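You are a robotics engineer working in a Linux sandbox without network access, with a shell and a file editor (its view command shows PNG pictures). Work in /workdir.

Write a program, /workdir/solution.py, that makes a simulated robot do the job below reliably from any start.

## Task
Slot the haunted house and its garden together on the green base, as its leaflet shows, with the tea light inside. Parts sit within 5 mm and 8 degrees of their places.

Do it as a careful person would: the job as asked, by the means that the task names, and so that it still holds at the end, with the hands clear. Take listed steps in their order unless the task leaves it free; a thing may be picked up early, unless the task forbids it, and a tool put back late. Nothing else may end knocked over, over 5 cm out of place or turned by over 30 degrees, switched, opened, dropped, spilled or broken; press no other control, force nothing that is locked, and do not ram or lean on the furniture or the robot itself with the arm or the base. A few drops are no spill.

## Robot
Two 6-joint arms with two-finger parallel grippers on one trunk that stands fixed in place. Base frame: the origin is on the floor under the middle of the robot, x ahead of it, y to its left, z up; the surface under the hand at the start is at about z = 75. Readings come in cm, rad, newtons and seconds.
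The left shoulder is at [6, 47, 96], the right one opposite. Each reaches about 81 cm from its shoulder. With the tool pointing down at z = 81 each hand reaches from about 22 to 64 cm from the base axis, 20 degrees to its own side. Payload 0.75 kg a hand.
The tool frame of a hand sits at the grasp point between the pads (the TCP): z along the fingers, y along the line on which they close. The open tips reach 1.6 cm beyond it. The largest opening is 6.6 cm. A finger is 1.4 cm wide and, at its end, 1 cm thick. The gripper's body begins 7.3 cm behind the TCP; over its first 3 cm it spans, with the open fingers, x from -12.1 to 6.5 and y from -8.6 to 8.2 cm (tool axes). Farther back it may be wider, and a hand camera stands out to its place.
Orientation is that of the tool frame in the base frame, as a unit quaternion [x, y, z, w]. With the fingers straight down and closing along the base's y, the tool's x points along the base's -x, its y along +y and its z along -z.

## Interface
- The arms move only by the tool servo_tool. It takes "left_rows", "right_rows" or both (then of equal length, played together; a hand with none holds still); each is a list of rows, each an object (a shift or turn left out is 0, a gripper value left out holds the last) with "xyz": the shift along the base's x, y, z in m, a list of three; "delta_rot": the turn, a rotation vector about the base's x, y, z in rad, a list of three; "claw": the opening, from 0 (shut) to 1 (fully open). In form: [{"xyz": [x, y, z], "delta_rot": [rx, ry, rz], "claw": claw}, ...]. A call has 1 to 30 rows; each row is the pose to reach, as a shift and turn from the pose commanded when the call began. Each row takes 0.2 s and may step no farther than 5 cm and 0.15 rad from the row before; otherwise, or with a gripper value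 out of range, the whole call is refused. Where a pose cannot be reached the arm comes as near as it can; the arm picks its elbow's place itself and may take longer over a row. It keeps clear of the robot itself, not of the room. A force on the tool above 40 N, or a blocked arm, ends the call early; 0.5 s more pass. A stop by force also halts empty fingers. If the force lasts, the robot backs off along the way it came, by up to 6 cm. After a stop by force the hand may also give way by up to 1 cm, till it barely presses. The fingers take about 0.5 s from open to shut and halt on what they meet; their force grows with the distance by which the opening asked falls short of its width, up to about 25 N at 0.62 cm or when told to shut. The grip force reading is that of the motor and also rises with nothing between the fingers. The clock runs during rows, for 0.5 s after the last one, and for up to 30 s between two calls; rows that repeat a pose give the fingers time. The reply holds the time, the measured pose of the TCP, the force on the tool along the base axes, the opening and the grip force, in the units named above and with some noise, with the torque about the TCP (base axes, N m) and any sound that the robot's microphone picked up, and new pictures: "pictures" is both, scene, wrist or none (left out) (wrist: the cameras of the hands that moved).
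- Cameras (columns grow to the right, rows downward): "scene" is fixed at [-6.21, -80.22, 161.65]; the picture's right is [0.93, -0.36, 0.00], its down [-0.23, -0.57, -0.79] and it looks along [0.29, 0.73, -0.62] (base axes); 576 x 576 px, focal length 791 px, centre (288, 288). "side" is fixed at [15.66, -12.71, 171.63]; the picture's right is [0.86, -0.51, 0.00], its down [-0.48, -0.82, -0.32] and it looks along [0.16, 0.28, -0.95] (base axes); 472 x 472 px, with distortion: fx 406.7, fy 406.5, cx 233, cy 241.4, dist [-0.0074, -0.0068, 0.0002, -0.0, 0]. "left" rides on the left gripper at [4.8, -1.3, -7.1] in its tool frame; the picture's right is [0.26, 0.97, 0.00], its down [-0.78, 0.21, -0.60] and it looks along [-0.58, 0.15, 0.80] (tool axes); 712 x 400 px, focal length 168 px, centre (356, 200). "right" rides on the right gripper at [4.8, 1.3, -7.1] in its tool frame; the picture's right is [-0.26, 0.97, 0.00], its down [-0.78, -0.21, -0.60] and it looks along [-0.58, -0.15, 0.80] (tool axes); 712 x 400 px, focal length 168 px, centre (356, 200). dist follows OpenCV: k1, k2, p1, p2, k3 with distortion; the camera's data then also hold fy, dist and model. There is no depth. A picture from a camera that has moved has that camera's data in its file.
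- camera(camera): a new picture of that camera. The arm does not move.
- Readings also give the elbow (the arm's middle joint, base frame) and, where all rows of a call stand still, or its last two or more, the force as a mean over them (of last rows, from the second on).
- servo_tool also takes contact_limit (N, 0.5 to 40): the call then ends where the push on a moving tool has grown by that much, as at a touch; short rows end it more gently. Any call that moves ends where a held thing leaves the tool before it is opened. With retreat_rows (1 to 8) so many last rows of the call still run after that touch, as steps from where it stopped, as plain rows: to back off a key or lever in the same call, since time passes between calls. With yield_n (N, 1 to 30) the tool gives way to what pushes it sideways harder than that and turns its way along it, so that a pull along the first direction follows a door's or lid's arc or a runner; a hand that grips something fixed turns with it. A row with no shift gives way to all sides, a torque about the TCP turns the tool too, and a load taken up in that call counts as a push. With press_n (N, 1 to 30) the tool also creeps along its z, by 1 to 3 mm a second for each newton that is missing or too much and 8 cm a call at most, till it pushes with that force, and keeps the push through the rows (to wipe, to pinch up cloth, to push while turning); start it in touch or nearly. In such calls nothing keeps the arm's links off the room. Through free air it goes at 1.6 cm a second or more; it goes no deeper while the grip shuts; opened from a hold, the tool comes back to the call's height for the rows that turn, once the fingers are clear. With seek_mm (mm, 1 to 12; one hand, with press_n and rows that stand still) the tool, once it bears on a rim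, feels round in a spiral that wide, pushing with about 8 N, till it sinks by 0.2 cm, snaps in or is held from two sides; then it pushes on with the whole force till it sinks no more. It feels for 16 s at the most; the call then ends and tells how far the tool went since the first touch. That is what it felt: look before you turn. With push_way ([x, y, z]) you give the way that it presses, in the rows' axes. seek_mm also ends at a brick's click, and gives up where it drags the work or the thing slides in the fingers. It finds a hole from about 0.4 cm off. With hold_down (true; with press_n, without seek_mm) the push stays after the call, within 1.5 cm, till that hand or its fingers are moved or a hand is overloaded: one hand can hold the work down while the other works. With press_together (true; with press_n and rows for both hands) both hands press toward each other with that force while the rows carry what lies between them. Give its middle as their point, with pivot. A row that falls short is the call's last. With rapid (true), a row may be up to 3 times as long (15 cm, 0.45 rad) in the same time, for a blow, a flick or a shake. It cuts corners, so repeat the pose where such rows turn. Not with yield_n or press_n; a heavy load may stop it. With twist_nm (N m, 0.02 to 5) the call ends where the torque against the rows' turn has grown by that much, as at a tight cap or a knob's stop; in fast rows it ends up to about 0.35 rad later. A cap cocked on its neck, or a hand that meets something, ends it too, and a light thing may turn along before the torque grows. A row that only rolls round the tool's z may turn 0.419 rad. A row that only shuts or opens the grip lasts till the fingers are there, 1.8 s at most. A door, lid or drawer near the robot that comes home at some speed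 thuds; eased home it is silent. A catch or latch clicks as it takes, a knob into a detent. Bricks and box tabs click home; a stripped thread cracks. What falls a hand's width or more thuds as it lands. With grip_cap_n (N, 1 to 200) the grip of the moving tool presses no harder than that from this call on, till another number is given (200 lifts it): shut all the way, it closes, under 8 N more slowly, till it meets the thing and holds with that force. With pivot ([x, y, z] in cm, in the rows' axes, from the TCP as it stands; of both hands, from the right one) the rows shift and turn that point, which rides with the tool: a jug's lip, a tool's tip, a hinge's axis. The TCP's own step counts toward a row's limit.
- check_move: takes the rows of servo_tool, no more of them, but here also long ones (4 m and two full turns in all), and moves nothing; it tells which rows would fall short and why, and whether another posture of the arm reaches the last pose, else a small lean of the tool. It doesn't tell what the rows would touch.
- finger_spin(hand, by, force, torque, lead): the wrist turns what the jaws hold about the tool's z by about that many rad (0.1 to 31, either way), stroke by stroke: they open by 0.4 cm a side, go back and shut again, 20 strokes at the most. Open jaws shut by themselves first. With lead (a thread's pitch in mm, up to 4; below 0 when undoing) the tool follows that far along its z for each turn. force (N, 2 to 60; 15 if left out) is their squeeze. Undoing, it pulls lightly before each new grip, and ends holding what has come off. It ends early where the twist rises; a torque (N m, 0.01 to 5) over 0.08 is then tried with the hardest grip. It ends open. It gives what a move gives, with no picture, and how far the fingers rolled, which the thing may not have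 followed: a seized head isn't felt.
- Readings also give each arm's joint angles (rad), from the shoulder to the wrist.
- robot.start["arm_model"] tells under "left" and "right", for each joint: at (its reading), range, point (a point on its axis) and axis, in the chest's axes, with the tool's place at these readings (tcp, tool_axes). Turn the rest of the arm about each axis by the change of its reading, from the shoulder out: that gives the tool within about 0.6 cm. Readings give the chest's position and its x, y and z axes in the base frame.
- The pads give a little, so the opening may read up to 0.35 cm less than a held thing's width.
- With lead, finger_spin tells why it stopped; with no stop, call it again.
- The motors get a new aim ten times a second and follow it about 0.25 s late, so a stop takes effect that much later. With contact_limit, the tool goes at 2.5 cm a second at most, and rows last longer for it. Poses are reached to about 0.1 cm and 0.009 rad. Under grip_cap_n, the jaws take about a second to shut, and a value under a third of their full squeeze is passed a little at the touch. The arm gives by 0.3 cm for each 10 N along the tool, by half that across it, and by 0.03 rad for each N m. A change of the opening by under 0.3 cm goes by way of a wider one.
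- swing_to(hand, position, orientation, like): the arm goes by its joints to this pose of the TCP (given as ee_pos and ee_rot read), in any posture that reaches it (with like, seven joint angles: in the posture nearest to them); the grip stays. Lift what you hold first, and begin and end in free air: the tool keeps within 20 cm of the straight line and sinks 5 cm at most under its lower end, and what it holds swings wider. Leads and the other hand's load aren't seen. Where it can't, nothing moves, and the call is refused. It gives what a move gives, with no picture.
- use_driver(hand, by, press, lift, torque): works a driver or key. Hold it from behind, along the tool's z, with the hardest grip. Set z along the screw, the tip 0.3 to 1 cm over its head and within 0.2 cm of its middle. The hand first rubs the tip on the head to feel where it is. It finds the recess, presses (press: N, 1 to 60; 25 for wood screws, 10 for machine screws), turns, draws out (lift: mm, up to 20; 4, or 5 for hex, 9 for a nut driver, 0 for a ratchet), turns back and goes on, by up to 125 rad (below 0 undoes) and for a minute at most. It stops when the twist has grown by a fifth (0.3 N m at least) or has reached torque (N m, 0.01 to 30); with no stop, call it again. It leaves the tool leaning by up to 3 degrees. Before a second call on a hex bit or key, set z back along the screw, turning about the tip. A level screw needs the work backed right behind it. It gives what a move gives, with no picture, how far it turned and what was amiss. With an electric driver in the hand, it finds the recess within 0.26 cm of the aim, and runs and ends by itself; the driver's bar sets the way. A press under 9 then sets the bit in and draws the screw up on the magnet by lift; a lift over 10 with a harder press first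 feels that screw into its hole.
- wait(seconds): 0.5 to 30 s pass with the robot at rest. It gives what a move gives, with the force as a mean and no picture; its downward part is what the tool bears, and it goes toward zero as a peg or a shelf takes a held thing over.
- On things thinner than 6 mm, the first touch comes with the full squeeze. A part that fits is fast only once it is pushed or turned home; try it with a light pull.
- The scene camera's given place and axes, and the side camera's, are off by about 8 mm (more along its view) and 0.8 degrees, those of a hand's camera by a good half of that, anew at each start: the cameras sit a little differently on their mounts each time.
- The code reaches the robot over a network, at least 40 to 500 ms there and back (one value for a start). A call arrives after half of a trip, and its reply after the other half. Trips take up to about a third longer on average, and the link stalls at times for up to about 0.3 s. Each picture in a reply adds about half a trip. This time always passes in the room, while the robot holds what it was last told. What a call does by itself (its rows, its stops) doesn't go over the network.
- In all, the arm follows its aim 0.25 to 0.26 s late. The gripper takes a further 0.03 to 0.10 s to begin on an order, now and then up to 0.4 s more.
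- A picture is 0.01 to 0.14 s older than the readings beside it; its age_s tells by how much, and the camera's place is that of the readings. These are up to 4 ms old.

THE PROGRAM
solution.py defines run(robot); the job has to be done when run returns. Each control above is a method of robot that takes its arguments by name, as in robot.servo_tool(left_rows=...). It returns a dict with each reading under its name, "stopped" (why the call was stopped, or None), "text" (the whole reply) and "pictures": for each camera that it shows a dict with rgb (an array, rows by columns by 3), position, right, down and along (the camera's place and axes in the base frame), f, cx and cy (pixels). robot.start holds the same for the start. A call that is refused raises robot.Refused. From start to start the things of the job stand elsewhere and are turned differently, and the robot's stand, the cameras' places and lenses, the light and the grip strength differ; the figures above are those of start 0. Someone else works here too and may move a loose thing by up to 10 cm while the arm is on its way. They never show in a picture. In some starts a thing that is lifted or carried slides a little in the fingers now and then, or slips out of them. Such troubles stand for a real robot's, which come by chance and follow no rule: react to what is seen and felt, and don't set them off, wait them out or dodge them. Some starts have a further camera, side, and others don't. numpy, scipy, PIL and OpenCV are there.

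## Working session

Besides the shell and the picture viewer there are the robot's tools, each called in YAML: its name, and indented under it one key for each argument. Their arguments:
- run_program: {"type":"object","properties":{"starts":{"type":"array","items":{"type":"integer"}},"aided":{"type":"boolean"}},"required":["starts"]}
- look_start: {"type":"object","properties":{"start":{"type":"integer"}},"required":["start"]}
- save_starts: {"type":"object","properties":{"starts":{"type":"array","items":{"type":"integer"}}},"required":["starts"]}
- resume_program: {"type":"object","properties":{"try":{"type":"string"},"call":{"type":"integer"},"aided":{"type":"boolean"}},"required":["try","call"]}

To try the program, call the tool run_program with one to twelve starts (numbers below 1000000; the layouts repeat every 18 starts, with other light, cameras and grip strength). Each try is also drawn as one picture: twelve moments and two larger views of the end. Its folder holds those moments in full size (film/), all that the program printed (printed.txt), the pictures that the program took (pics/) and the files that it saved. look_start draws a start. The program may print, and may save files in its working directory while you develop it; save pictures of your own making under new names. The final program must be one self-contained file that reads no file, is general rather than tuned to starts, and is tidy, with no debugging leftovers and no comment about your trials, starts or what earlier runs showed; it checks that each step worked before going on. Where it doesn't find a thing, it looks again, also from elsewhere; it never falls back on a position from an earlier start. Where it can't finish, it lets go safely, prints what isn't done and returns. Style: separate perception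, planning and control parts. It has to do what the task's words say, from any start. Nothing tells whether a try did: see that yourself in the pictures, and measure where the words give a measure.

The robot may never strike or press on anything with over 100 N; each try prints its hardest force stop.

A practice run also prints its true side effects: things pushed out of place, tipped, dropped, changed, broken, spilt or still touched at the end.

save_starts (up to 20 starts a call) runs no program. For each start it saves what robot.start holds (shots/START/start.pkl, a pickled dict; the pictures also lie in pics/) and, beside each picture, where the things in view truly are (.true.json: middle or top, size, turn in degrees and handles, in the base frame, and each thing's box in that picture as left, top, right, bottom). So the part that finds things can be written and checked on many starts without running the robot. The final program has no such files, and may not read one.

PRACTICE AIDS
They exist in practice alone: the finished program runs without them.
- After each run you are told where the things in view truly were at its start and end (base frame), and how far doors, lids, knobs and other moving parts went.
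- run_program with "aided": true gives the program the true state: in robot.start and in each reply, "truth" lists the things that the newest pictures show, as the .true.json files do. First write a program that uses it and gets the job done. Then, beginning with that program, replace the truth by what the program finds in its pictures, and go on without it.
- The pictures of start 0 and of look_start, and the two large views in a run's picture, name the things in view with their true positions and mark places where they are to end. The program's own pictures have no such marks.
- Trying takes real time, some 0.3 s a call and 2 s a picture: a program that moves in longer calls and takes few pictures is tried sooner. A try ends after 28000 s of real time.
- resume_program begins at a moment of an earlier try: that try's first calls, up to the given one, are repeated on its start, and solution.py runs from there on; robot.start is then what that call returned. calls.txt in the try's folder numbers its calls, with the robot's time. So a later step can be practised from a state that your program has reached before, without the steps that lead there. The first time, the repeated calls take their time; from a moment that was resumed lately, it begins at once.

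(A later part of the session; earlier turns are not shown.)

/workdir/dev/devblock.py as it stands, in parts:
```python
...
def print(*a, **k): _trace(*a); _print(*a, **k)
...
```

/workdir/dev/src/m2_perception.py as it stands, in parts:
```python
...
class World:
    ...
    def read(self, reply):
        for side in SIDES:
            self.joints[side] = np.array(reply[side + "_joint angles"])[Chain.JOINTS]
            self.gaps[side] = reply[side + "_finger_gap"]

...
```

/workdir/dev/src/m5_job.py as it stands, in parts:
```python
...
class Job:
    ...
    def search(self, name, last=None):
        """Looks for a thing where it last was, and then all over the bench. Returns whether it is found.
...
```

```bash
cd /workdir && cat dev/results40.txt | cut -c1-220
```

```text
XX start left base [-0.   -2.8   8.36]
XX 0 dy -0.24 r 0.5 y 0.0 mv 0.15 gap 0.21 pull -2.1 rise 0.95 T [-0.03, -0.04, 0.0] 
XX 1 dy -0.09 r 1.6 y -1.4 mv -0.08 gap 0.21 pull -5.6 rise 0.65 T [-0.11, -0.19, -0.05] (array([-0.2,  0.1,  0.4, -1. ,  2. ]), array([ 0.1, -0.7,  0.6,  0. ,  4. ]))
XX look [-7.59 -7.95 -1.04] [1.32 1.15 0.26] [ 32.5  16.3  75.7 -89.    0. ] [ 25.3   7.3  80.9 -88.    0. ]
XX again dy -0.05 r -0.1 y 0.3 mv 0.10 gap 0.22 pull -2.6 rise 0.70 T [-0.09, -0.01, 0.01] 
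XX 2 dy -0.04 r -4.4 y -1.2 mv -0.01 gap 0.17 pull -2.6 rise 0.59 T [-0.04, 0.04, 0.1] 
XX 3 dy 0.06 r 3.8 y -1.1 mv 0.22 gap 0.21 pull -5.0 rise 0.56 T [-0.19, -0.12, -0.12] (array([-0.2,  0.1,  0.4,  0. ,  2. ]), array([ 0.2,  0.1,  0.6, -1. ,  5. ]))
XX look [-7.57 -8.03 -1.08] [3.25 1.18 0.23] [ 32.3  16.3  75.7 -89.    0. ] [ 25.    7.3  80.9 -89.    0. ]
XX again dy -0.00 r -0.1 y 0.1 mv 0.12 gap 0.19 pull -2.8 rise 0.83 T [-0.04, -0.09, 0.01] 
XX look [-7.49 -8.52 -1.19] [2.29 0.62 0.11] [ 32.3  16.3  75.7 -89.    0. ] [ 25.    7.4  80.9 -89.    0. ]
XX 4 dy 0.03 r 0.2 y -1.6 mv 0.08 gap 0.22 pull -3.4 rise 0.88 T [-0.08, -0.11, 0.03] 
XX 5 dy -0.17 r -0.8 y 1.3 mv 0.06 gap 0.2 pull -4.7 rise 0.77 T [-0.09, -0.05, 0.1] (array([0., 0., 0., 0., 0.]), array([ 0. ,  0. ,  0.9, -1. ,  1. ]))
XX look [-7.44 -8.68 -1.14] [ 1.1   0.49 -0.26] [ 32.3  16.3  75.7 -89.    0. ] [ 25.    7.4  80.9 -90.    0. ]
XX again dy -0.08 r -1.1 y 1.0 mv -0.04 gap 0.22 pull -4.4 rise 0.67 T [-0.1, -0.07, 0.09] 
XX 6 dy -0.07 r -2.0 y -0.1 mv -0.14 gap 0.2 pull -3.2 rise 0.78 T [-0.09, -0.02, 0.03] 
XX 7 dy -0.10 r 0.6 y -1.5 mv 0.18 gap 0.18 pull -3.2 rise 0.87 T [-0.06, -0.06, 0.04] 
XX 8 dy -0.30 r -0.3 y 2.8 mv 0.15 gap 0.18 pull -3.8 rise 0.46 T [-0.09, -0.05, 0.1] 
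XX look [-7.43 -8.78 -1.12] [ 1.38 -2.78  0.11] [ 32.2  16.3  75.7 -89.    0. ] [ 24.7   7.3  80.9 -89.    3. ]
XX 9 dy -0.11 r -0.3 y 0.7 mv 0.07 gap 0.19 pull -1.8 rise 0.71 T [-0.07, -0.05, 0.01] 
XX 10 dy 0.24 r 1.3 y -3.2 mv -0.07 gap 0.19 pull -4.6 rise 0.64 T [-0.06, -0.04, 0.02] 
XX 11 dy -0.16 r 0.9 y 1.8 mv 0.01 gap 0.2 pull -2.4 rise 0.73 T [-0.1, -0.05, 0.03] 
XX 12 dy 0.04 r 0.1 y -0.3 mv -0.05 gap 0.2 pull -2.2 rise 0.73 T [-0.04, -0.07, 0.0] 
XX 13 dy -0.21 r -1.6 y -2.3 mv 0.10 gap 0.01 pull -3.2 rise 0.75 T [-0.03, -0.06, -0.07] 
XX look [-7.41 -8.7  -1.12] [-0.86 -2.65 -0.04] [ 32.2  16.5  75.7 -90.    0. ] [ 24.5   7.9  80.9 -90.    3. ]
XX 14 dy -0.26 r 3.7 y -3.3 mv 0.23 gap 0.17 pull -5.8 rise 0.53 T [-0.2, -0.13, -0.1] (array([-0.6,  0. ,  0.3, -1. ,  1. ]), array([-0.3,  0.2,  0.5,  0. , -1. ]))
XX look [-7.43 -8.69 -1.11] [-0.56  2.25  0.28] [ 31.6  16.5  75.7 -91.    0. ] [ 24.3   8.   80.9 -90.    2. ]
XX again dy 0.00 r -0.4 y 0.0 mv -0.03 gap 0.21 pull -3.4 rise 0.97 T [-0.09, -0.06, 0.03] 
XX 15 dy -0.18 r -3.1 y 0.2 mv -0.05 gap 0.18 pull -3.4 rise 0.82 T [-0.07, 0.06, -0.03] 
XX 16 dy 0.22 r -2.0 y -1.2 mv -0.15 gap 0.23 pull -3.6 rise 0.80 T [-0.06, -0.08, 0.01] 
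XX 17 dy 0.17 r 3.0 y -1.1 mv 0.01 gap 0.22 pull -5.0 rise 0.60 T [-0.14, -0.18, -0.05] (array([-0.1,  0.1,  0.4,  1. ,  2. ]), array([ 0.2, -0.3,  0.6,  0. ,  3. ]))
XX look [-7.48 -8.83 -1.1 ] [1.03 3.46 0.08] [ 31.4  16.5  75.7 -90.    0. ] [ 24.3   7.6  80.9 -90.    3. ]
XX again dy 0.01 r -0.1 y 0.2 mv -0.04 gap 0.15 pull -2.9 rise 0.65 T [-0.06, -0.06, 0.05] 
XX 18 dy -0.01 r -0.2 y -0.1 mv -0.06 gap 0.17 pull -3.5 rise 0.79 T [0.02, -0.02, -0.03] 
XX look [-7.48 -8.84 -1.12] [0.97 3.51 0.05] [ 31.4  16.8  75.7 -91.    0. ] [ 24.2   7.9  80.9 -91.    3. ]
XX 19 dy -0.08 r 0.5 y 1.6 mv 0.13 gap 0.22 pull -3.8 rise 0.74 T [0.02, -0.05, 0.07] 
XX 20 dy 0.50 r -2.8 y 0.4 mv -0.27 gap 0.23 pull -4.0 rise 0.66 T [-0.08, 0.03, -0.01] 
XX 21 dy -0.24 r -5.3 y -1.1 mv 0.01 gap 0.18 pull -4.1 rise 0.88 T [-0.04, -0.03, 0.02] 
XX 22 dy -0.17 r -0.8 y -1.4 mv 0.06 gap 0.18 pull -3.1 rise 0.95 T [-0.04, -0.02, 0.03] 
XX 23 dy 0.00 r -1.0 y -0.3 mv 0.01 gap 0.2 pull -2.9 rise 0.82 T [-0.07, 0.03, 0.03] 
XX look [-7.48 -8.84 -1.12] [0.96 3.51 0.06] [ 31.5  16.8  75.7 -91.    0. ] [ 25.    7.8  81.9 -97.    9. ]
XX 24 dy -0.08 r 2.4 y -1.7 mv 0.10 gap 0.0 pull -2.6 rise 0.63 T [-0.04, -0.05, -0.06] 
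XX 25 dy 0.07 r 2.5 y 1.6 mv -0.09 gap 0.24 pull -4.6 rise 0.56 T [-0.2, -0.19, -0.06] 
XX 26 dy 0.40 r 3.3 y -2.4 mv 0.12 gap 0.24 pull -4.5 rise 0.50 T [-0.23, -0.28, -0.2] 
XX 27 dy -0.27 r 1.5 y 1.2 mv 0.20 gap 0.2 pull -2.7 rise 0.66 T [-0.09, -0.03, 0.03] 
XX 28 dy -0.21 r 1.2 y 1.5 mv -0.01 gap 0.19 pull -4.9 rise 0.47 T [-0.26, -0.15, 0.02] (array([-0.4,  0.5,  0.3, -1. ,  2. ]), array([-1.1,  0.7, -0.5,  5. , -4. ]))
XX look [-7.45 -8.92 -1.11] [ 0.17 -0.68  0.17] [ 31.2  17.1  75.7 -91.    0. ] [ 23.6   8.4  80.9 -91.    0. ]
XX again dy 0.07 r 0.2 y 0.3 mv -0.07 gap 0.2 pull -3.3 rise 0.91 T [-0.03, -0.05, 0.02] 
XX look [-7.42 -8.74 -1.1 ] [0.3  0.3  0.19] [ 31.2  17.1  75.7 -91.    0. ] [ 23.6   8.6  80.9 -91.    0. ]
XX 29 dy -0.00 r 2.8 y 0.4 mv -0.05 gap 0.2 pull -2.3 rise 1.21 T [-0.04, -0.04, -0.05] 
XX 30 dy 0.07 r 1.4 y -0.2 mv 0.13 gap 0.0 pull -2.5 rise 0.89 T [-0.05, -0.08, 0.04] 
XX 31 dy -0.03 r -1.5 y 1.5 mv 0.19 gap 0.0 pull -2.5 rise 0.94 T [-0.03, -0.1, 0.05] 
XX 32 dy 0.21 r 1.6 y -0.9 mv -0.14 gap 0.0 pull -3.1 rise 0.95 T [-0.08, -0.06, 0.03] 
XX 33 dy 0.17 r -1.4 y -2.0 mv 0.11 gap 0.0 pull -2.2 rise 0.97 T [-0.09, -0.02, 0.04] 
XX look [-7.23 -8.68 -1.14] [-1.34 -3.78 -0.36] [ 30.9  17.2  75.7 -92.    0. ] [ 23.3  14.5  78.5 -81.   75. ]
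XX 34 dy 0.22 r -2.2 y 0.4 mv -0.06 gap 0.0 pull -3.4 rise 0.70 T [-0.05, -0.05, 0.06] 
XX 35 dy -0.05 r -1.3 y 1.6 mv 0.03 gap 0.0 pull -2.5 rise 0.64 T [-0.09, -0.06, 0.0] 
XX 36 dy -0.14 r 1.3 y -0.7 mv -0.13 gap 0.0 pull -2.4 rise 0.86 T [0.03, 0.0, 0.06] 
XX 37 dy 0.01 r 1.2 y -1.3 mv -0.01 gap 0.0 pull -3.2 rise 1.05 T [-0.09, -0.07, 0.06] 
XX 38 dy -0.20 r 0.2 y 1.0 mv 0.03 gap 0.0 pull -3.3 rise 1.06 T [-0.08, -0.05, 0.05] 
XX look [-7.23 -8.68 -1.14] [-1.34 -3.79 -0.36] [ 30.9  17.2  75.7 -92.    0. ] [ 23.3  14.5  78.5 -81.   75. ]
XX 39 dy 0.04 r -4.1 y 2.0 mv -0.03 gap 0.0 pull -2.2 rise 0.83 T [-0.05, -0.02, 0.05] 
XX 40 dy -0.28 r 2.9 y -1.5 mv -0.03 gap 0.0 pull -2.3 rise 1.04 T [-0.05, -0.02, 0.03] 
XX 41 dy -0.23 r -0.5 y 0.5 mv 0.15 gap 0.01 pull -3.5 rise 0.87 T [-0.05, -0.06, 0.03] 
XX 42 dy -0.08 r 1.2 y 1.4 mv 0.03 gap 0.0 pull -2.6 rise 1.08 T [-0.05, -0.02, 0.02] 
XX 43 dy -0.03 r 1.6 y 0.9 mv 0.01 gap 0.0 pull -3.4 rise 0.97 T [-0.06, -0.02, 0.02] 
XX look [-7.23 -8.68 -1.15] [-1.35 -3.8  -0.36] [ 30.9  17.2  75.7 -92.    0. ] [ 23.3  14.5  78.5 -81.   75. ]
XX 44 dy 0.07 r 1.4 y -0.5 mv 0.01 gap 0.0 pull -2.4 rise 0.83 T [-0.03, -0.03, 0.06] 
```

```bash
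cd /workdir && grep -n "class Sighting" -A32 dev/src/m2*.py; grep -n "^def track_base" -A26 dev/src/m2*.py; grep -n "^def contents" -A8 dev/src/m2*.py;  grep -n "def within" -A10 dev/src/m2*.py; cat > dev/u3.py <<'E'
import glob,re
out=[]
for f in sorted(glob.glob('runs/039_start*/trace.txt')+glob.glob('runs/04[36-9]_start*/trace.txt')):
    L=open(f).read().split('\n');relayed=set()
    for i,l in enumerate(L):
        m=re.search(r'\] put (.*?) (left|right) base False',l)
        if m: relayed.add(m.group(1))
        m=re.search(r'\] take (.*?) (left|right) lean',l)
        if m and m.group(1) in relayed:
            for j in range(i+1,min(i+25,len(L))):
                if ' tip ' in L[j]:
                    out.append((re.search(r'base \((\d+), ([\d.]+)\)',L[j]).groups(),m.group(1),f[5:-10],re.search(r'in base \[(.*?)\]',L[j]).group(1).split()[2]));break
for o in sorted(out,key=lambda o:float(o[0][1]))[:8]: print(o)
print(len(out),sorted(int(o[0][0]) for o in out)[:8], sorted(float(o[3]) for o in out))
E
python3 dev/u3.py
```

```text
414:class Sighting:
415-    """How many edges of a thing a view should show, and which share of them it does."""
416-
417-    amount: float = 0.0
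418-    share: float = 0.0
419-
420-    def __bool__(self):
421-        return bool(self.amount >= 6 and self.share >= 0.42 + 1.2 / self.amount)
422-
423-    @property
424-    def clear(self):
425-        return bool(self) and self.share > CLEAR
426-
427-
428-def pooled(sightings):
429-    amount = sum(sighting.amount for sighting in sightings)
430-    return Sighting(amount, sum(sighting.amount * sighting.share for sighting in sightings) / (amount + 1e-9))
431-
432-
433-def track(world, view, name):
434-    """Fits a thing's edges to a view; where they fit, the world learns from it."""
435-    rows = world.relative_rows(name, eye(view.side), view)
436-    prior = rows @ world.cov @ rows.T + 1e-12 * np.eye(6)
437-    gain = world.cov @ rows.T @ np.linalg.inv(prior)
438-    twist, trial, sighting = np.zeros(6), world, Sighting()
439-    for attempt in range(5):
440-        edges = visible_edges(trial, view, name)
441-        if edges.weight.sum() < 4:
442-            return Sighting(edges.weight.sum())
443-        doubt = np.percentile(np.sqrt(((edges.rows @ prior) * edges.rows).sum(1)), 80)
444-        reach = int(np.clip(2.5 * doubt / (1 + attempt) + 2, 3, 22))
445-        places, fits = edge_candidates(view, edges, reach)
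446-        explore = int(min(25 * doubt, 120)) if doubt > 0.8 and attempt < 2 else 0
484:def track_base(world, views):
485-    """Fits the base, which is loose and may have been pushed a little."""
486-    pushed = world.copy()
487-    pushed.loosen("base", spread((0.5, 0.5, 0.01), (0.02, 0.02, 1.5)))
488-    return track_best(world, views, "base", ((0.0, world.copy()), (0.08, pushed)), 0.72)
489-
490-
491-def pinch_frame(world, name):
492-    """The tool's axes at the finger tips, in the frame of a held part."""
493-    return inverse(world.local[name]) @ pose(*TIP)
494-
495-
496-def measure_grip(world, views, name):
497-    """Finds how a part sits in the fingers, where it may have slid or turned. Returns whether it was seen."""
498-    pinch, trials = pinch_frame(world, name), []
499-    across = 2.0 if SHAPES[name].round or edgewise(name, pinch) else 0.3
500-    for turn, slack in ((0, 1), (0, 3), (-20, 3), (20, 3), (-40, 3), (40, 3)):
501-        trial = world.copy()
502-        trial.local[name] = pose(*TIP, pitch=turn) @ pose(*-TIP) @ world.local[name]
503-        trial.loosen(name, slack * spread((0.2, 0.01, 0.2), (across, 3, across)), pinch)
504-        trials.append((0.04 * (slack - 1), trial))
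505-    return any(track_best(world, views, name, trials, CLEAR))
506-
507-
508-BOARDS = ("base", "wall rack", "garden rack")
509-BENCH = np.array([(17.0, -40.0), (72.0, 52.0)])
510-COLOUR_SPREAD = np.array([0.34, 0.11, 0.12])
589:def contents(world, name):
590-    """The parts that stand in a board, or that come in it, with their places."""
591-    if name in world.local:
592-        return {part: world.local[part] for part in world.things() if world.parent[part] == name}
593-    return {plate: place for plate, (rack, place) in RACKED.items() if rack == name}
594-
595-
596-def full_skin(name, riders):
597-    """The surface of a thing together with that of its contents."""
180:    def within(self, name, other, view=None):
181-        return inverse(self.frame(other, view)) @ self.frame(name, view)
182-
183-    def _twist_rows(self, name, view):
184-        rows = np.zeros((6, len(self.cov)))
185-        while name is not None and name not in SIDES:
186-            rows[:, self.index[name]] = adjoint(self.frame(name, view))
187-            name = self.parent[name]
188-        if name is not None:
189-            twists = self.chains[name].twists(self.true_joints(name, view))
190-            rows[:, self.index[name]] = rows[:, self.index[name + " drift"]] = twists
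(('183', '0.01'), 'tall tree', '043_start95', '2.42')
(('204', '0.73'), 'first pumpkin', '039_start93', '9.11')
(('276', '0.74'), 'tall tree', '043_start103', '3.48')
(('253', '0.75'), 'forked tree', '039_start88', '6.1')
(('242', '0.76'), 'tall tree', '039_start89', '3.34')
(('230', '0.76'), 'tall tree', '043_start99', '3.35')
(('284', '0.77'), 'tall tree', '039_start87', '3.42')
(('213', '0.77'), 'tall tree', '039_start93', '2.66')
49 [183, 190, 190, 196, 204, 205, 207, 213] [2.42, 2.66, 2.99, 3.0, 3.0, 3.08, 3.23, 3.25, 3.26, 3.31, 3.33, 3.34, 3.34, 3.34, 3.35, 3.36, 3.38, 3.38, 3.39, 3.4, 3.42, 3.45, 3.48, 3.48, 3.51, 3.57, 3.69, 3.75, 3.75, 3.76, 3.78, 4.07, 4.17, 4.26, 4.27, 4.31, 4.35, 4.35, 4.4, 4.4, 4.42, 4.69, 4.69, 5.06, 5.59, 6.1, 6.15, 6.35, 9.11]
```

```bash
cd /workdir && awk '/===== first pumpkin/{n++} n>=1' runs/043_start103/trace.txt | grep -vE "settle|line True|grip ->" | awk '/===== first pumpkin/{f=1} /===== (second|gate|door)/{f=0} f' | cut -c1-230 | head -90
```

```text
[519 1122s] ===== first pumpkin 
[520 1126s] search ('first pumpkin', array([27.04, -1.61, 76.84]))
[520 1126s] park left
[523 1134s]    look r: base (325, 0.79) 
[525 1139s]    look r: base (221, 0.79) 
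[525 1139s]    find first pumpkin 2 True None [27.03 -1.65 75.82] [-0.67  0.97 -1.19] tilt 1 7.7s
[525 1139s] take first pumpkin left lean 28 pinch [ 0.   -0.23  0.65] at [27.03 -1.65 75.82] tilt 1 -> base True
[525 1139s] park right
[529 1182s]    look l: base (407, 0.77) F (57, 0.0)  in base [ -5.26 -20.79  -0.66] [-0.76  0.88 -3.13] 
[529 1182s]    find first pumpkin 1 True None [22.32 -7.66 75.88] [-7.21 46.56 18.38] tilt 47 6.5s
first pumpkin: it lies otherwise than it did
[529 1182s] search ('first pumpkin', array([23.01, -7.42, 76.56]))
[529 1182s] park left
[533 1203s]    find first pumpkin 1 True None [22.29 -7.92 75.59] [-1.61 -0.44 -0.01] tilt 2 3.2s
[533 1203s]    look r: base (316, 0.88) 
[535 1212s]    look r: base (0, 0.0) 
[535 1212s]    find first pumpkin 2 True None [22.27 -7.92 75.51] [-3.85  2.02  1.47] tilt 4 5.0s
[535 1212s] take first pumpkin left lean 31 pinch [ 0.   -0.23  0.65] at [22.27 -7.92 75.51] tilt 4 -> base True
[535 1212s] park right
[539 1251s]    look l: base (0, 0.0) F (57, 0.68)  in base [-10.07 -26.9   -0.85] [-5.32  1.35  0.08] 
[542 1257s]    look l: base (0, 0.0) F (67, 0.6)  in base [-10.13 -26.98  -1.01] [-5.96  3.37  0.21] 
[542 1257s]    find first pumpkin 1 True None [21.87 -8.5  75.82] [-19.42  46.01  41.05] tilt 49 4.7s
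first pumpkin: it lies otherwise than it did
[543 1266s] search ('first pumpkin', array([22.41, -7.97, 76.48]))
[543 1266s] park left
[547 1278s]    look r: base (265, 0.87) 
[549 1284s]    look r: base (0, 0.0) 
[549 1284s]    find first pumpkin 2 True None [22.27 -7.99 75.44] [-3.04  2.01  1.01] tilt 4 6.1s
[549 1284s] take first pumpkin left lean 30 pinch [ 0.   -0.23  0.65] at [22.27 -7.99 75.44] tilt 4 -> base True
[549 1284s] park right
[553 1326s]    find second pumpkin 1 True None [ 26.69 -13.08  75.92] [-0.4   0.74  3.13] tilt 1 3.6s
[553 1326s]    look l: base (0, 0.0) F (65, 0.71)  in base [ -9.91 -26.9   -0.91] [-3.75  1.66 -0.  ] 
[556 1336s]    look l: base (0, 0.0) F (66, 0.64)  in base [ -9.93 -26.93  -0.96] [-4.36  3.54  0.07] 
[562 1345s]    look l: base (0, 0.0) F (61, 0.49)  in base [ -9.95 -26.56   4.22] [-5.09  4.17  1.01] tip [-0.26 -0.16  0.41] lean 24 True 
[562 1345s] put first pumpkin left base True [-3.9  4.2  0. ]
[567 1364s]    look r: base (354, 0.82) F (20, 0.62) | l: base (643, 0.84) F (52, 0.36)  in base [-5.75  4.28  6.69] [  6.85  -4.24 149.48] tip [-0.07 -0.06  0.62] lean 28 True 
[574 1378s]    look l: base (735, 0.83) F (57, 0.33)  in base [-3.83  4.02  0.98] [ -0.14   1.03 150.37] tip [-0.07 -0.06  0.62] lean 28 False 
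[580 1385s]    look r: base (327, 0.82) F (20, 0.51) | l: base (781, 0.82) F (58, 0.37)  in base [-2.78  3.63  2.04] [-49.12 -16.5  141.78] tip [0.26 0.12 0.67] lean 12 True 
first pumpkin: it has turned in the fingers
[582 1393s]    look l: base (252, 0.85) F (61, 0.46)  in base [-2.99  3.78 13.11] [-52.86 -15.43 139.85] tip [0.15 0.11 0.5 ] lean 14 True 
[582 1393s] put first pumpkin left base True [-3.9  4.2  0. ]
[586 1412s]    look r: base (287, 0.79) F (18, 0.8) | l: base (252, 0.78) F (67, 0.5)  in base [-5.61  4.22  8.53] [  6.65   0.65 -46.23] tip [0.16 0.09 0.48] lean 11 True 
[593 1425s]    look l: base (165, 0.75) F (52, 0.46)  in base [-3.58  3.92  1.56] [ -0.57  -0.95 -47.09] tip [0.15 0.07 0.46] lean 11 True 
[597 1431s]     dip True asked 0.44 got [-0.1   0.16 -0.43] force [-0.9, -0.6, 1.3]
[597 1431s]   enter -> first pumpkin e 0.8 aside [0. 0.] h 0.70 off [-0.05 -0.11] F 1.3
[598 1433s]    STOP stopped in row 2 (left hand): the force on the tool changed by as much as was asked; the commanded pose now li
[598 1433s]   lower first pumpkin floor None force 8.0: 0.63(6)!
[599 1434s]    look r: base (255, 0.78) F (10, 0.47) | l: base (177, 0.73) F (46, 0.43)  in base [-3.71  4.08  0.66] [ -0.38  -0.52 -47.12] tip [0.15 0.07 0.46] lean 11 False 
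[599 1434s]   sits -> False h 0.66 [0.7  0.62] [0.22 0.05 0.66]
[602 1441s]    look r: base (255, 0.78) F (13, 0.47) | l: base (178, 0.73) F (58, 0.53)  in base [-3.79  4.12  1.84] [ -0.89   1.43 -47.78] tip [0.17 0.09 0.46] lean 13 True 
[606 1448s]     dip True asked 0.41 got [-0.12  0.15 -0.4 ] force [-0.5, 1.8, 2.2]
[607 1449s]   enter -> first pumpkin e 0.8 aside [-0.11 -0.02] h 0.71 off [0.09 0.03] F 2.3
[608 1451s]    STOP stopped in row 1 (left hand): the force on the tool changed by as much as was asked; the commanded pose now li
[608 1451s]   lower first pumpkin floor None force 9.0: 0.66(3)!
[609 1452s]    look r: base (267, 0.79) F (9, 0.65) | l: base (202, 0.77) F (59, 0.53)  in base [-4.07  4.26  0.68] [  0.24   2.04 -46.2 ] tip [0.18 0.11 0.45] lean 14 True 
[609 1452s]   sits -> False h 0.68 [0.69 2.  ] [-0.16 -0.08  0.68]
[612 1458s]    look r: base (258, 0.79) F (13, 0.52) | l: base (211, 0.77) F (62, 0.53)  in base [-4.11  4.1   1.84] [  0.17  -0.15 -47.38] tip [0.16 0.1  0.47] lean 11 True 
[618 1468s]     dip True asked 0.48 got [-0.09  0.36 -0.5 ] force [-1.0, 2.5, 2.0]
[618 1468s]   enter -> first pumpkin e 0.8 aside [-0.05  0.01] h 0.69 off [ 0.07 -0.13] F 2.0
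[619 1469s]    STOP stopped in row 2 (left hand): the force on the tool changed by as much as was asked; the commanded pose now li
[619 1469s]   lower first pumpkin floor None force 10.0: 0.63(2)!
[620 1470s]    look r: base (259, 0.79) F (13, 0.55) | l: base (110, 0.78) F (64, 0.5)  in base [-3.76  4.28  0.7 ] [  1.64  -2.48 -45.02] tip [0.14 0.08 0.41] lean 9 True 
[620 1470s]   sits -> False h 0.70 [0.71 2.89] [0.04 0.16 0.7 ]
[623 1477s]    look r: base (254, 0.78) F (16, 0.64) | l: base (159, 0.76) F (70, 0.54)  in base [-3.67  4.11  2.01] [  2.22  -2.13 -46.77] tip [0.14 0.08 0.41] lean 9 True 
[625 1482s]     dip True asked 0.53 got [-0.14  0.11 -0.47] force [-0.5, 0.5, 1.3]
[626 1483s]   enter -> first pumpkin e 0.8 aside [ 0.1  -0.04] h 0.74 off [-0.08  0.1 ] F 5.9
[627 1484s]   lower first pumpkin floor None force 11.0: 0.70(17)
[628 1485s]    look r: base (265, 0.8) F (13, 0.65) | l: base (116, 0.8) F (58, 0.38)  in base [-3.91  3.93  0.61] [  1.02  -1.44 -46.3 ] tip [0.16 0.1  0.47] lean 9 True 
[628 1485s]   sits -> False h 0.61 [0.67 1.72] [ 0.18 -0.2   0.61]
[631 1492s]    look r: base (265, 0.79) F (16, 0.55) | l: base (164, 0.73) F (65, 0.51)  in base [-4.05  3.9   1.97] [  0.06  -0.63 -45.11] tip [0.14 0.09 0.42] lean 10 True 
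[633 1497s]     dip True asked 0.39 got [-0.05  0.13 -0.41] force [-0.7, 3.2, 2.5]
[633 1497s]   enter -> first pumpkin e 0.8 aside [-0.24 -0.  ] h 0.68 off [-0.07 -0.12] F 2.5
[634 1499s]    STOP stopped in row 2 (left hand): the force on the tool changed by as much as was asked; the commanded pose now li
[634 1499s]   lower first pumpkin floor None force 12.0: 0.62(4)!
[635 1500s]    look r: base (261, 0.79) F (12, 0.6) | l: base (118, 0.82) F (60, 0.48)  in base [-3.86  4.42  0.7 ] [  1.98   0.91 -45.83] tip [0.15 0.1  0.37] lean 11 True 
[635 1500s]   sits -> False h 0.71 [0.73 2.12] [-0.13  0.18  0.7 ]
first pumpkin: it does not go in
[639 1511s]    look l: base (185, 0.74) F (69, 0.48)  in base [-3.93  4.3  13.13] [  1.79   2.19 -45.69] tip [0.16 0.1  0.33] lean 12 True 
[639 1511s] put first pumpkin left base True [-3.9  4.2  0. ]
[642 1528s]    look r: base (302, 0.8) F (24, 0.84) | l: base (233, 0.78) F (63, 0.42)  in base [-5.38  4.84  8.31] [  3.89  -0.78 -45.54] tip [0.17 0.11 0.55] lean 11 True 
[648 1538s]    look l: base (108, 0.81) F (64, 0.46)  in base [-3.78  4.13  1.31] [ -2.55  -1.7  -44.34] tip [0.14 0.07 0.36] lean 10 True 
[654 1547s]     dip True asked 0.57 got [-0.17  0.07 -0.53] force [-0.3, 1.2, 1.3]
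[655 1548s]   enter -> first pumpkin e 0.8 aside [0. 0.] h 0.67 off [ 0.07 -0.02] F 1.8
[656 1549s]   lower first pumpkin floor None force 8.0: 0.66(16)
[657 1550s]    look r: base (299, 0.79) F (15, 0.47) | l: base (85, 0.8) F (61, 0.44)  in base [-3.84  4.13  0.76] [ -0.49  -0.29 -44.49] tip [0.13 0.05 0.28] lean 10 True 
[657 1550s]   sits -> False h 0.76 [0.77 0.55] [ 0.09 -0.01  0.76]
[660 1558s]    look r: base (312, 0.82) F (16, 0.49) | l: base (123, 0.77) F (70, 0.5)  in base [-4.    4.16  1.92] [ -1.42   1.34 -44.17] tip [0.15 0.08 0.34] lean 12 True 
[666 1568s]    STOP stopped in row 1 (left hand): the force on the tool changed by as much as was asked; the commanded pose now li
[666 1568s]     dip False asked 0.73 got [-0.19  0.22 -0.68] force [0.4, 1.9, 3.9]
[666 1568s]   enter -> first pumpkin e 0.8 aside [-0.05  0.01] h 0.74 off [0.07 0.06] F 3.9
```

```bash
cd /workdir && awk '/===== first pumpkin/{n++} n>=1' runs/043_start103/trace.txt | grep -vE "settle|line True|grip ->|dip |STOP" | awk '/===== first pumpkin/{f=1} /===== (second|gate|door)/{f=0} f' | cut -c1-230 | tail -n +80; python3 dev/lk.py 043.103 556,562,574,580l,599,609l 4 both 4
```

```text
[668 1571s]    look r: base (309, 0.81) F (10, 0.58) | l: base (95, 0.79) F (65, 0.46)  in base [-3.9   4.12  0.7 ] [  0.7    0.81 -43.82] tip [0.18 0.09 0.29] lean 11 True 
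[668 1571s]   sits -> False h 0.70 [0.71 1.04] [ 0.05 -0.06  0.7 ]
[671 1578s]    look r: base (315, 0.81) F (15, 0.55) | l: base (120, 0.76) F (75, 0.49)  in base [-3.95  4.1   1.84] [  0.37   2.34 -45.14] tip [0.19 0.1  0.28] lean 13 True 
[678 1590s]   enter -> first pumpkin e 0.8 aside [-0.06  0.02] h 0.75 off [-0.06  0.04] F 4.3
[679 1591s]   lower first pumpkin floor None force 10.0: 0.68(16)
[680 1592s]    look r: base (293, 0.81) F (11, 0.66) | l: base (121, 0.81) F (70, 0.43)  in base [-3.9   4.05  0.6 ] [  2.05   1.2  -45.24] tip [0.21 0.13 0.38] lean 12 True 
[680 1592s]   sits -> False h 0.60 [0.63 2.32] [ 0.1  -0.11  0.6 ]
[683 1599s]    look r: base (316, 0.81) F (15, 0.62) | l: base (121, 0.75) F (69, 0.48)  in base [-4.    4.14  1.93] [  0.92   2.99 -44.76] tip [0.21 0.13 0.3 ] lean 14 True 
[689 1610s]    look l: base (127, 0.78) F (71, 0.48)  in base [-3.68  4.01  1.13] [  0.44  -1.23 -46.44] tip [0.19 0.11 0.22] lean 14 True 
[690 1613s]   enter -> first pumpkin e 0.8 aside [0.09 0.05] h 0.81 off [-0.01 -0.04] F 3.9
[691 1614s]   lower first pumpkin floor None force 11.0: 0.72(16)
[692 1615s]    look r: base (302, 0.81) F (10, 0.67) | l: base (130, 0.79) F (68, 0.44)  in base [-3.69  4.09  0.66] [  0.65  -0.87 -46.17] tip [0.23 0.15 0.25] lean 14 True 
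[692 1615s]   sits -> False h 0.66 [0.69 1.05] [0.22 0.07 0.66]
[695 1624s]    look r: base (310, 0.81) F (14, 0.63) | l: base (166, 0.79) F (64, 0.49)  in base [-3.79  4.09  1.93] [  0.17   1.91 -46.65] tip [0.25 0.17 0.26] lean 17 True 
[701 1634s]   enter -> first pumpkin e 0.8 aside [-0.26  0.03] h 0.71 off [0.03 0.07] F 3.4
[702 1635s]   lower first pumpkin floor None force 12.0: 0.64(14)
[703 1636s]    look r: base (292, 0.8) F (11, 0.65) | l: base (178, 0.79) F (64, 0.48)  in base [-4.06  4.35  0.62] [  0.82   0.27 -46.46] tip [0.28 0.19 0.26] lean 17 True 
[703 1636s]   sits -> False h 0.63 [0.66 0.84] [-0.22 -0.01  0.62]
first pumpkin: it does not go in
[707 1648s]    look l: base (168, 0.72) F (60, 0.48)  in base [-4.13  4.28 12.99] [ -0.11   3.07 -46.22] tip [0.3  0.2  0.27] lean 20 True 
[707 1648s] put first pumpkin left garden rack False [-7.3   3.76  0.66]
[707 1648s] park right
[714 1683s]    look r: base (82, 0.83) F (35, 0.51) | l: base (0, 0.0) F (63, 0.54)  in base [ -0.73 -23.77   1.78] [-44.16  24.73  53.57] tip [0.32 0.23 0.38] lean 23 True 
[716 1688s]   enter -> first pumpkin e 0.0 aside [0. 0.] h 0.01 off [-0.11  0.13] F 3.1
[718 1690s]   lower first pumpkin floor None force 8.0: 0.07(5) 0.07(10)
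[719 1691s]    look r: base (78, 0.82) F (41, 0.4) | l: base (0, 0.0) F (62, 0.48)  in base [  0.05 -24.51   0.83] [-44.56  25.58  54.36] tip [0.33 0.24 0.31] lean 24 True 
[719 1691s]   sits -> True h 0.14 [0.4  1.37] [-0.05 -0.41 -0.07]
[723 1700s]    look r: base (139, 0.8) F (45, 0.54) | l: base (0, 0.0) F (51, 0.66)  in base [  0.11 -24.96   0.74] [-42.98  25.65  53.81] 
[723 1700s] search ('first pumpkin', array([32.65, -4.97, 77.82]))
[723 1700s] park left
[726 1710s]    look r: base (215, 0.81) [('r', 'first pumpkin', (60, 0.3))]
[728 1716s]    look r: base (219, 0.78) 
[728 1716s]    find first pumpkin 2 True None [31.99 -4.43 78.54] [ 52.04 113.71 -19.17] tilt 124 9.4s
[728 1716s] take first pumpkin right lean 25 pinch [ 0.   -0.49  1.18] at [31.99 -4.43 78.54] tilt 124 -> garden rack False
[731 1755s]    look r: base (271, 0.87) F (51, 0.79)  in base [ -0.53 -23.57   2.26] [ 56.5  115.16 -17.06] 
[734 1760s]    look r: base (205, 0.81) F (65, 0.81)  in base [ -0.41 -23.64   2.43] [ 61.72 123.41 -16.32] 
[739 1768s]    look r: base (243, 0.88) F (59, 0.73)  in base [ -0.55 -23.72   5.83] [ 61.49 124.72 -17.75] tip [ 0.45 -0.08  1.4 ] lean 113 True 
[739 1768s] put first pumpkin right garden rack False [-5.3  -2.24  0.66]
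[743 1809s]    look l: base (114, 0.83) F (48, 0.67) | r: base (178, 0.81) F (52, 0.54)  in base [  1.86 -30.02   4.15] [-33.85  44.1   99.6 ] tip [ 0.38 -0.07  1.37] lean 113 True [('l', 'gate', (87, 0.33))]
[746 1815s]    look r: base (75, 0.71) F (63, 0.6)  in base [  1.8  -30.39   1.02] [-32.4   42.74  95.45] tip [ 0.42 -0.09  1.34] lean 112 True 
[746 1815s]    find garden rack 1 False  2.5s
[747 1820s]   enter -> first pumpkin e 0.0 aside [0. 0.] h 0.08 off [0.07 0.08] F 2.7
[748 1821s]   lower first pumpkin floor None force 8.0: 0.03(8)
[749 1822s]    look l: base (113, 0.84) F (46, 0.69) | r: base (64, 0.75) F (63, 0.57)  in base [  1.65 -30.33   0.76] [-33.04  42.24  94.42] tip [ 0.42 -0.08  1.34] lean 112 True [('l', 'gate', (91, 0.32))]
[749 1822s]   sits -> True h 0.06 [0.13 0.87] [-0.03 -0.09  0.08]
[753 1830s]    look l: base (115, 0.85) F (47, 0.88) | r: base (194, 0.82) F (86, 0.78)  in base [  1.63 -30.29   0.77] [-34.45  43.17  97.11] 
[753 1830s] search ('first pumpkin', array([ 34.33, -10.23,  77.83]))
[753 1830s] park left
[756 1842s]    look r: base (122, 0.83) 
[758 1848s]    look r: base (336, 0.89) 
[758 1848s]    find first pumpkin 2 True garden rack [ 34.3  -10.99  77.09] [-35.08  43.63  98.27] tilt 49 2.8s
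[758 1848s] take first pumpkin left lean 22 pinch [ 0.   -0.23  0.65] at [ 34.3  -10.99  77.09] tilt 49 -> base True
[758 1848s] park right
[762 1892s]    look l: base (219, 0.71) F (46, 0.88)  in base [  1.63 -30.34   0.75] [-34.44  43.67  95.91] 
[773 1908s]    look l: base (136, 0.79) F (63, 0.7)  in base [  1.45 -30.35   6.94] [-34.25  43.65  95.43] tip [ 0.28 -0.06  0.53] lean 27 True 
[773 1908s] put first pumpkin left base True [-3.9  4.2  0. ]
[778 1925s]    look r: base (347, 0.82) F (21, 0.78) | l: base (617, 0.85) F (63, 0.56)  in base [-5.6   3.95  6.18] [-0.08  1.86 15.97] tip [ 0.26 -0.05  0.52] lean 26 True 
[782 1934s]    look l: base (727, 0.83) F (66, 0.43)  in base [-3.64  3.96  1.21] [ 0.16 -0.6  12.77] tip [ 0.26 -0.05  0.52] lean 26 False 
[786 1940s]   enter -> first pumpkin e 0.8 aside [0. 0.] h 0.62 off [-0.01 -0.08] F 4.0
[789 1944s]   lower first pumpkin floor None force 8.0: 0.31(3) 0.03(13) 0.05(18)
[790 1945s]    look r: base (314, 0.81) F (14, 0.61) | l: base (687, 0.81) F (65, 0.31)  in base [-3.84  4.19  0.01] [-0.79 -0.07 16.17] tip [ 0.21 -0.03  0.52] lean 27 True 
[790 1945s]   sits -> True h 0.01 [0.06 0.79] [ 0.06 -0.03  0.01]
[794 1956s]    look r: base (351, 0.81) F (28, 0.84) | l: base (263, 0.86) F (55, 0.66)  in base [-3.87  4.17  0.02] [-0.21  0.58 13.39] 
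```

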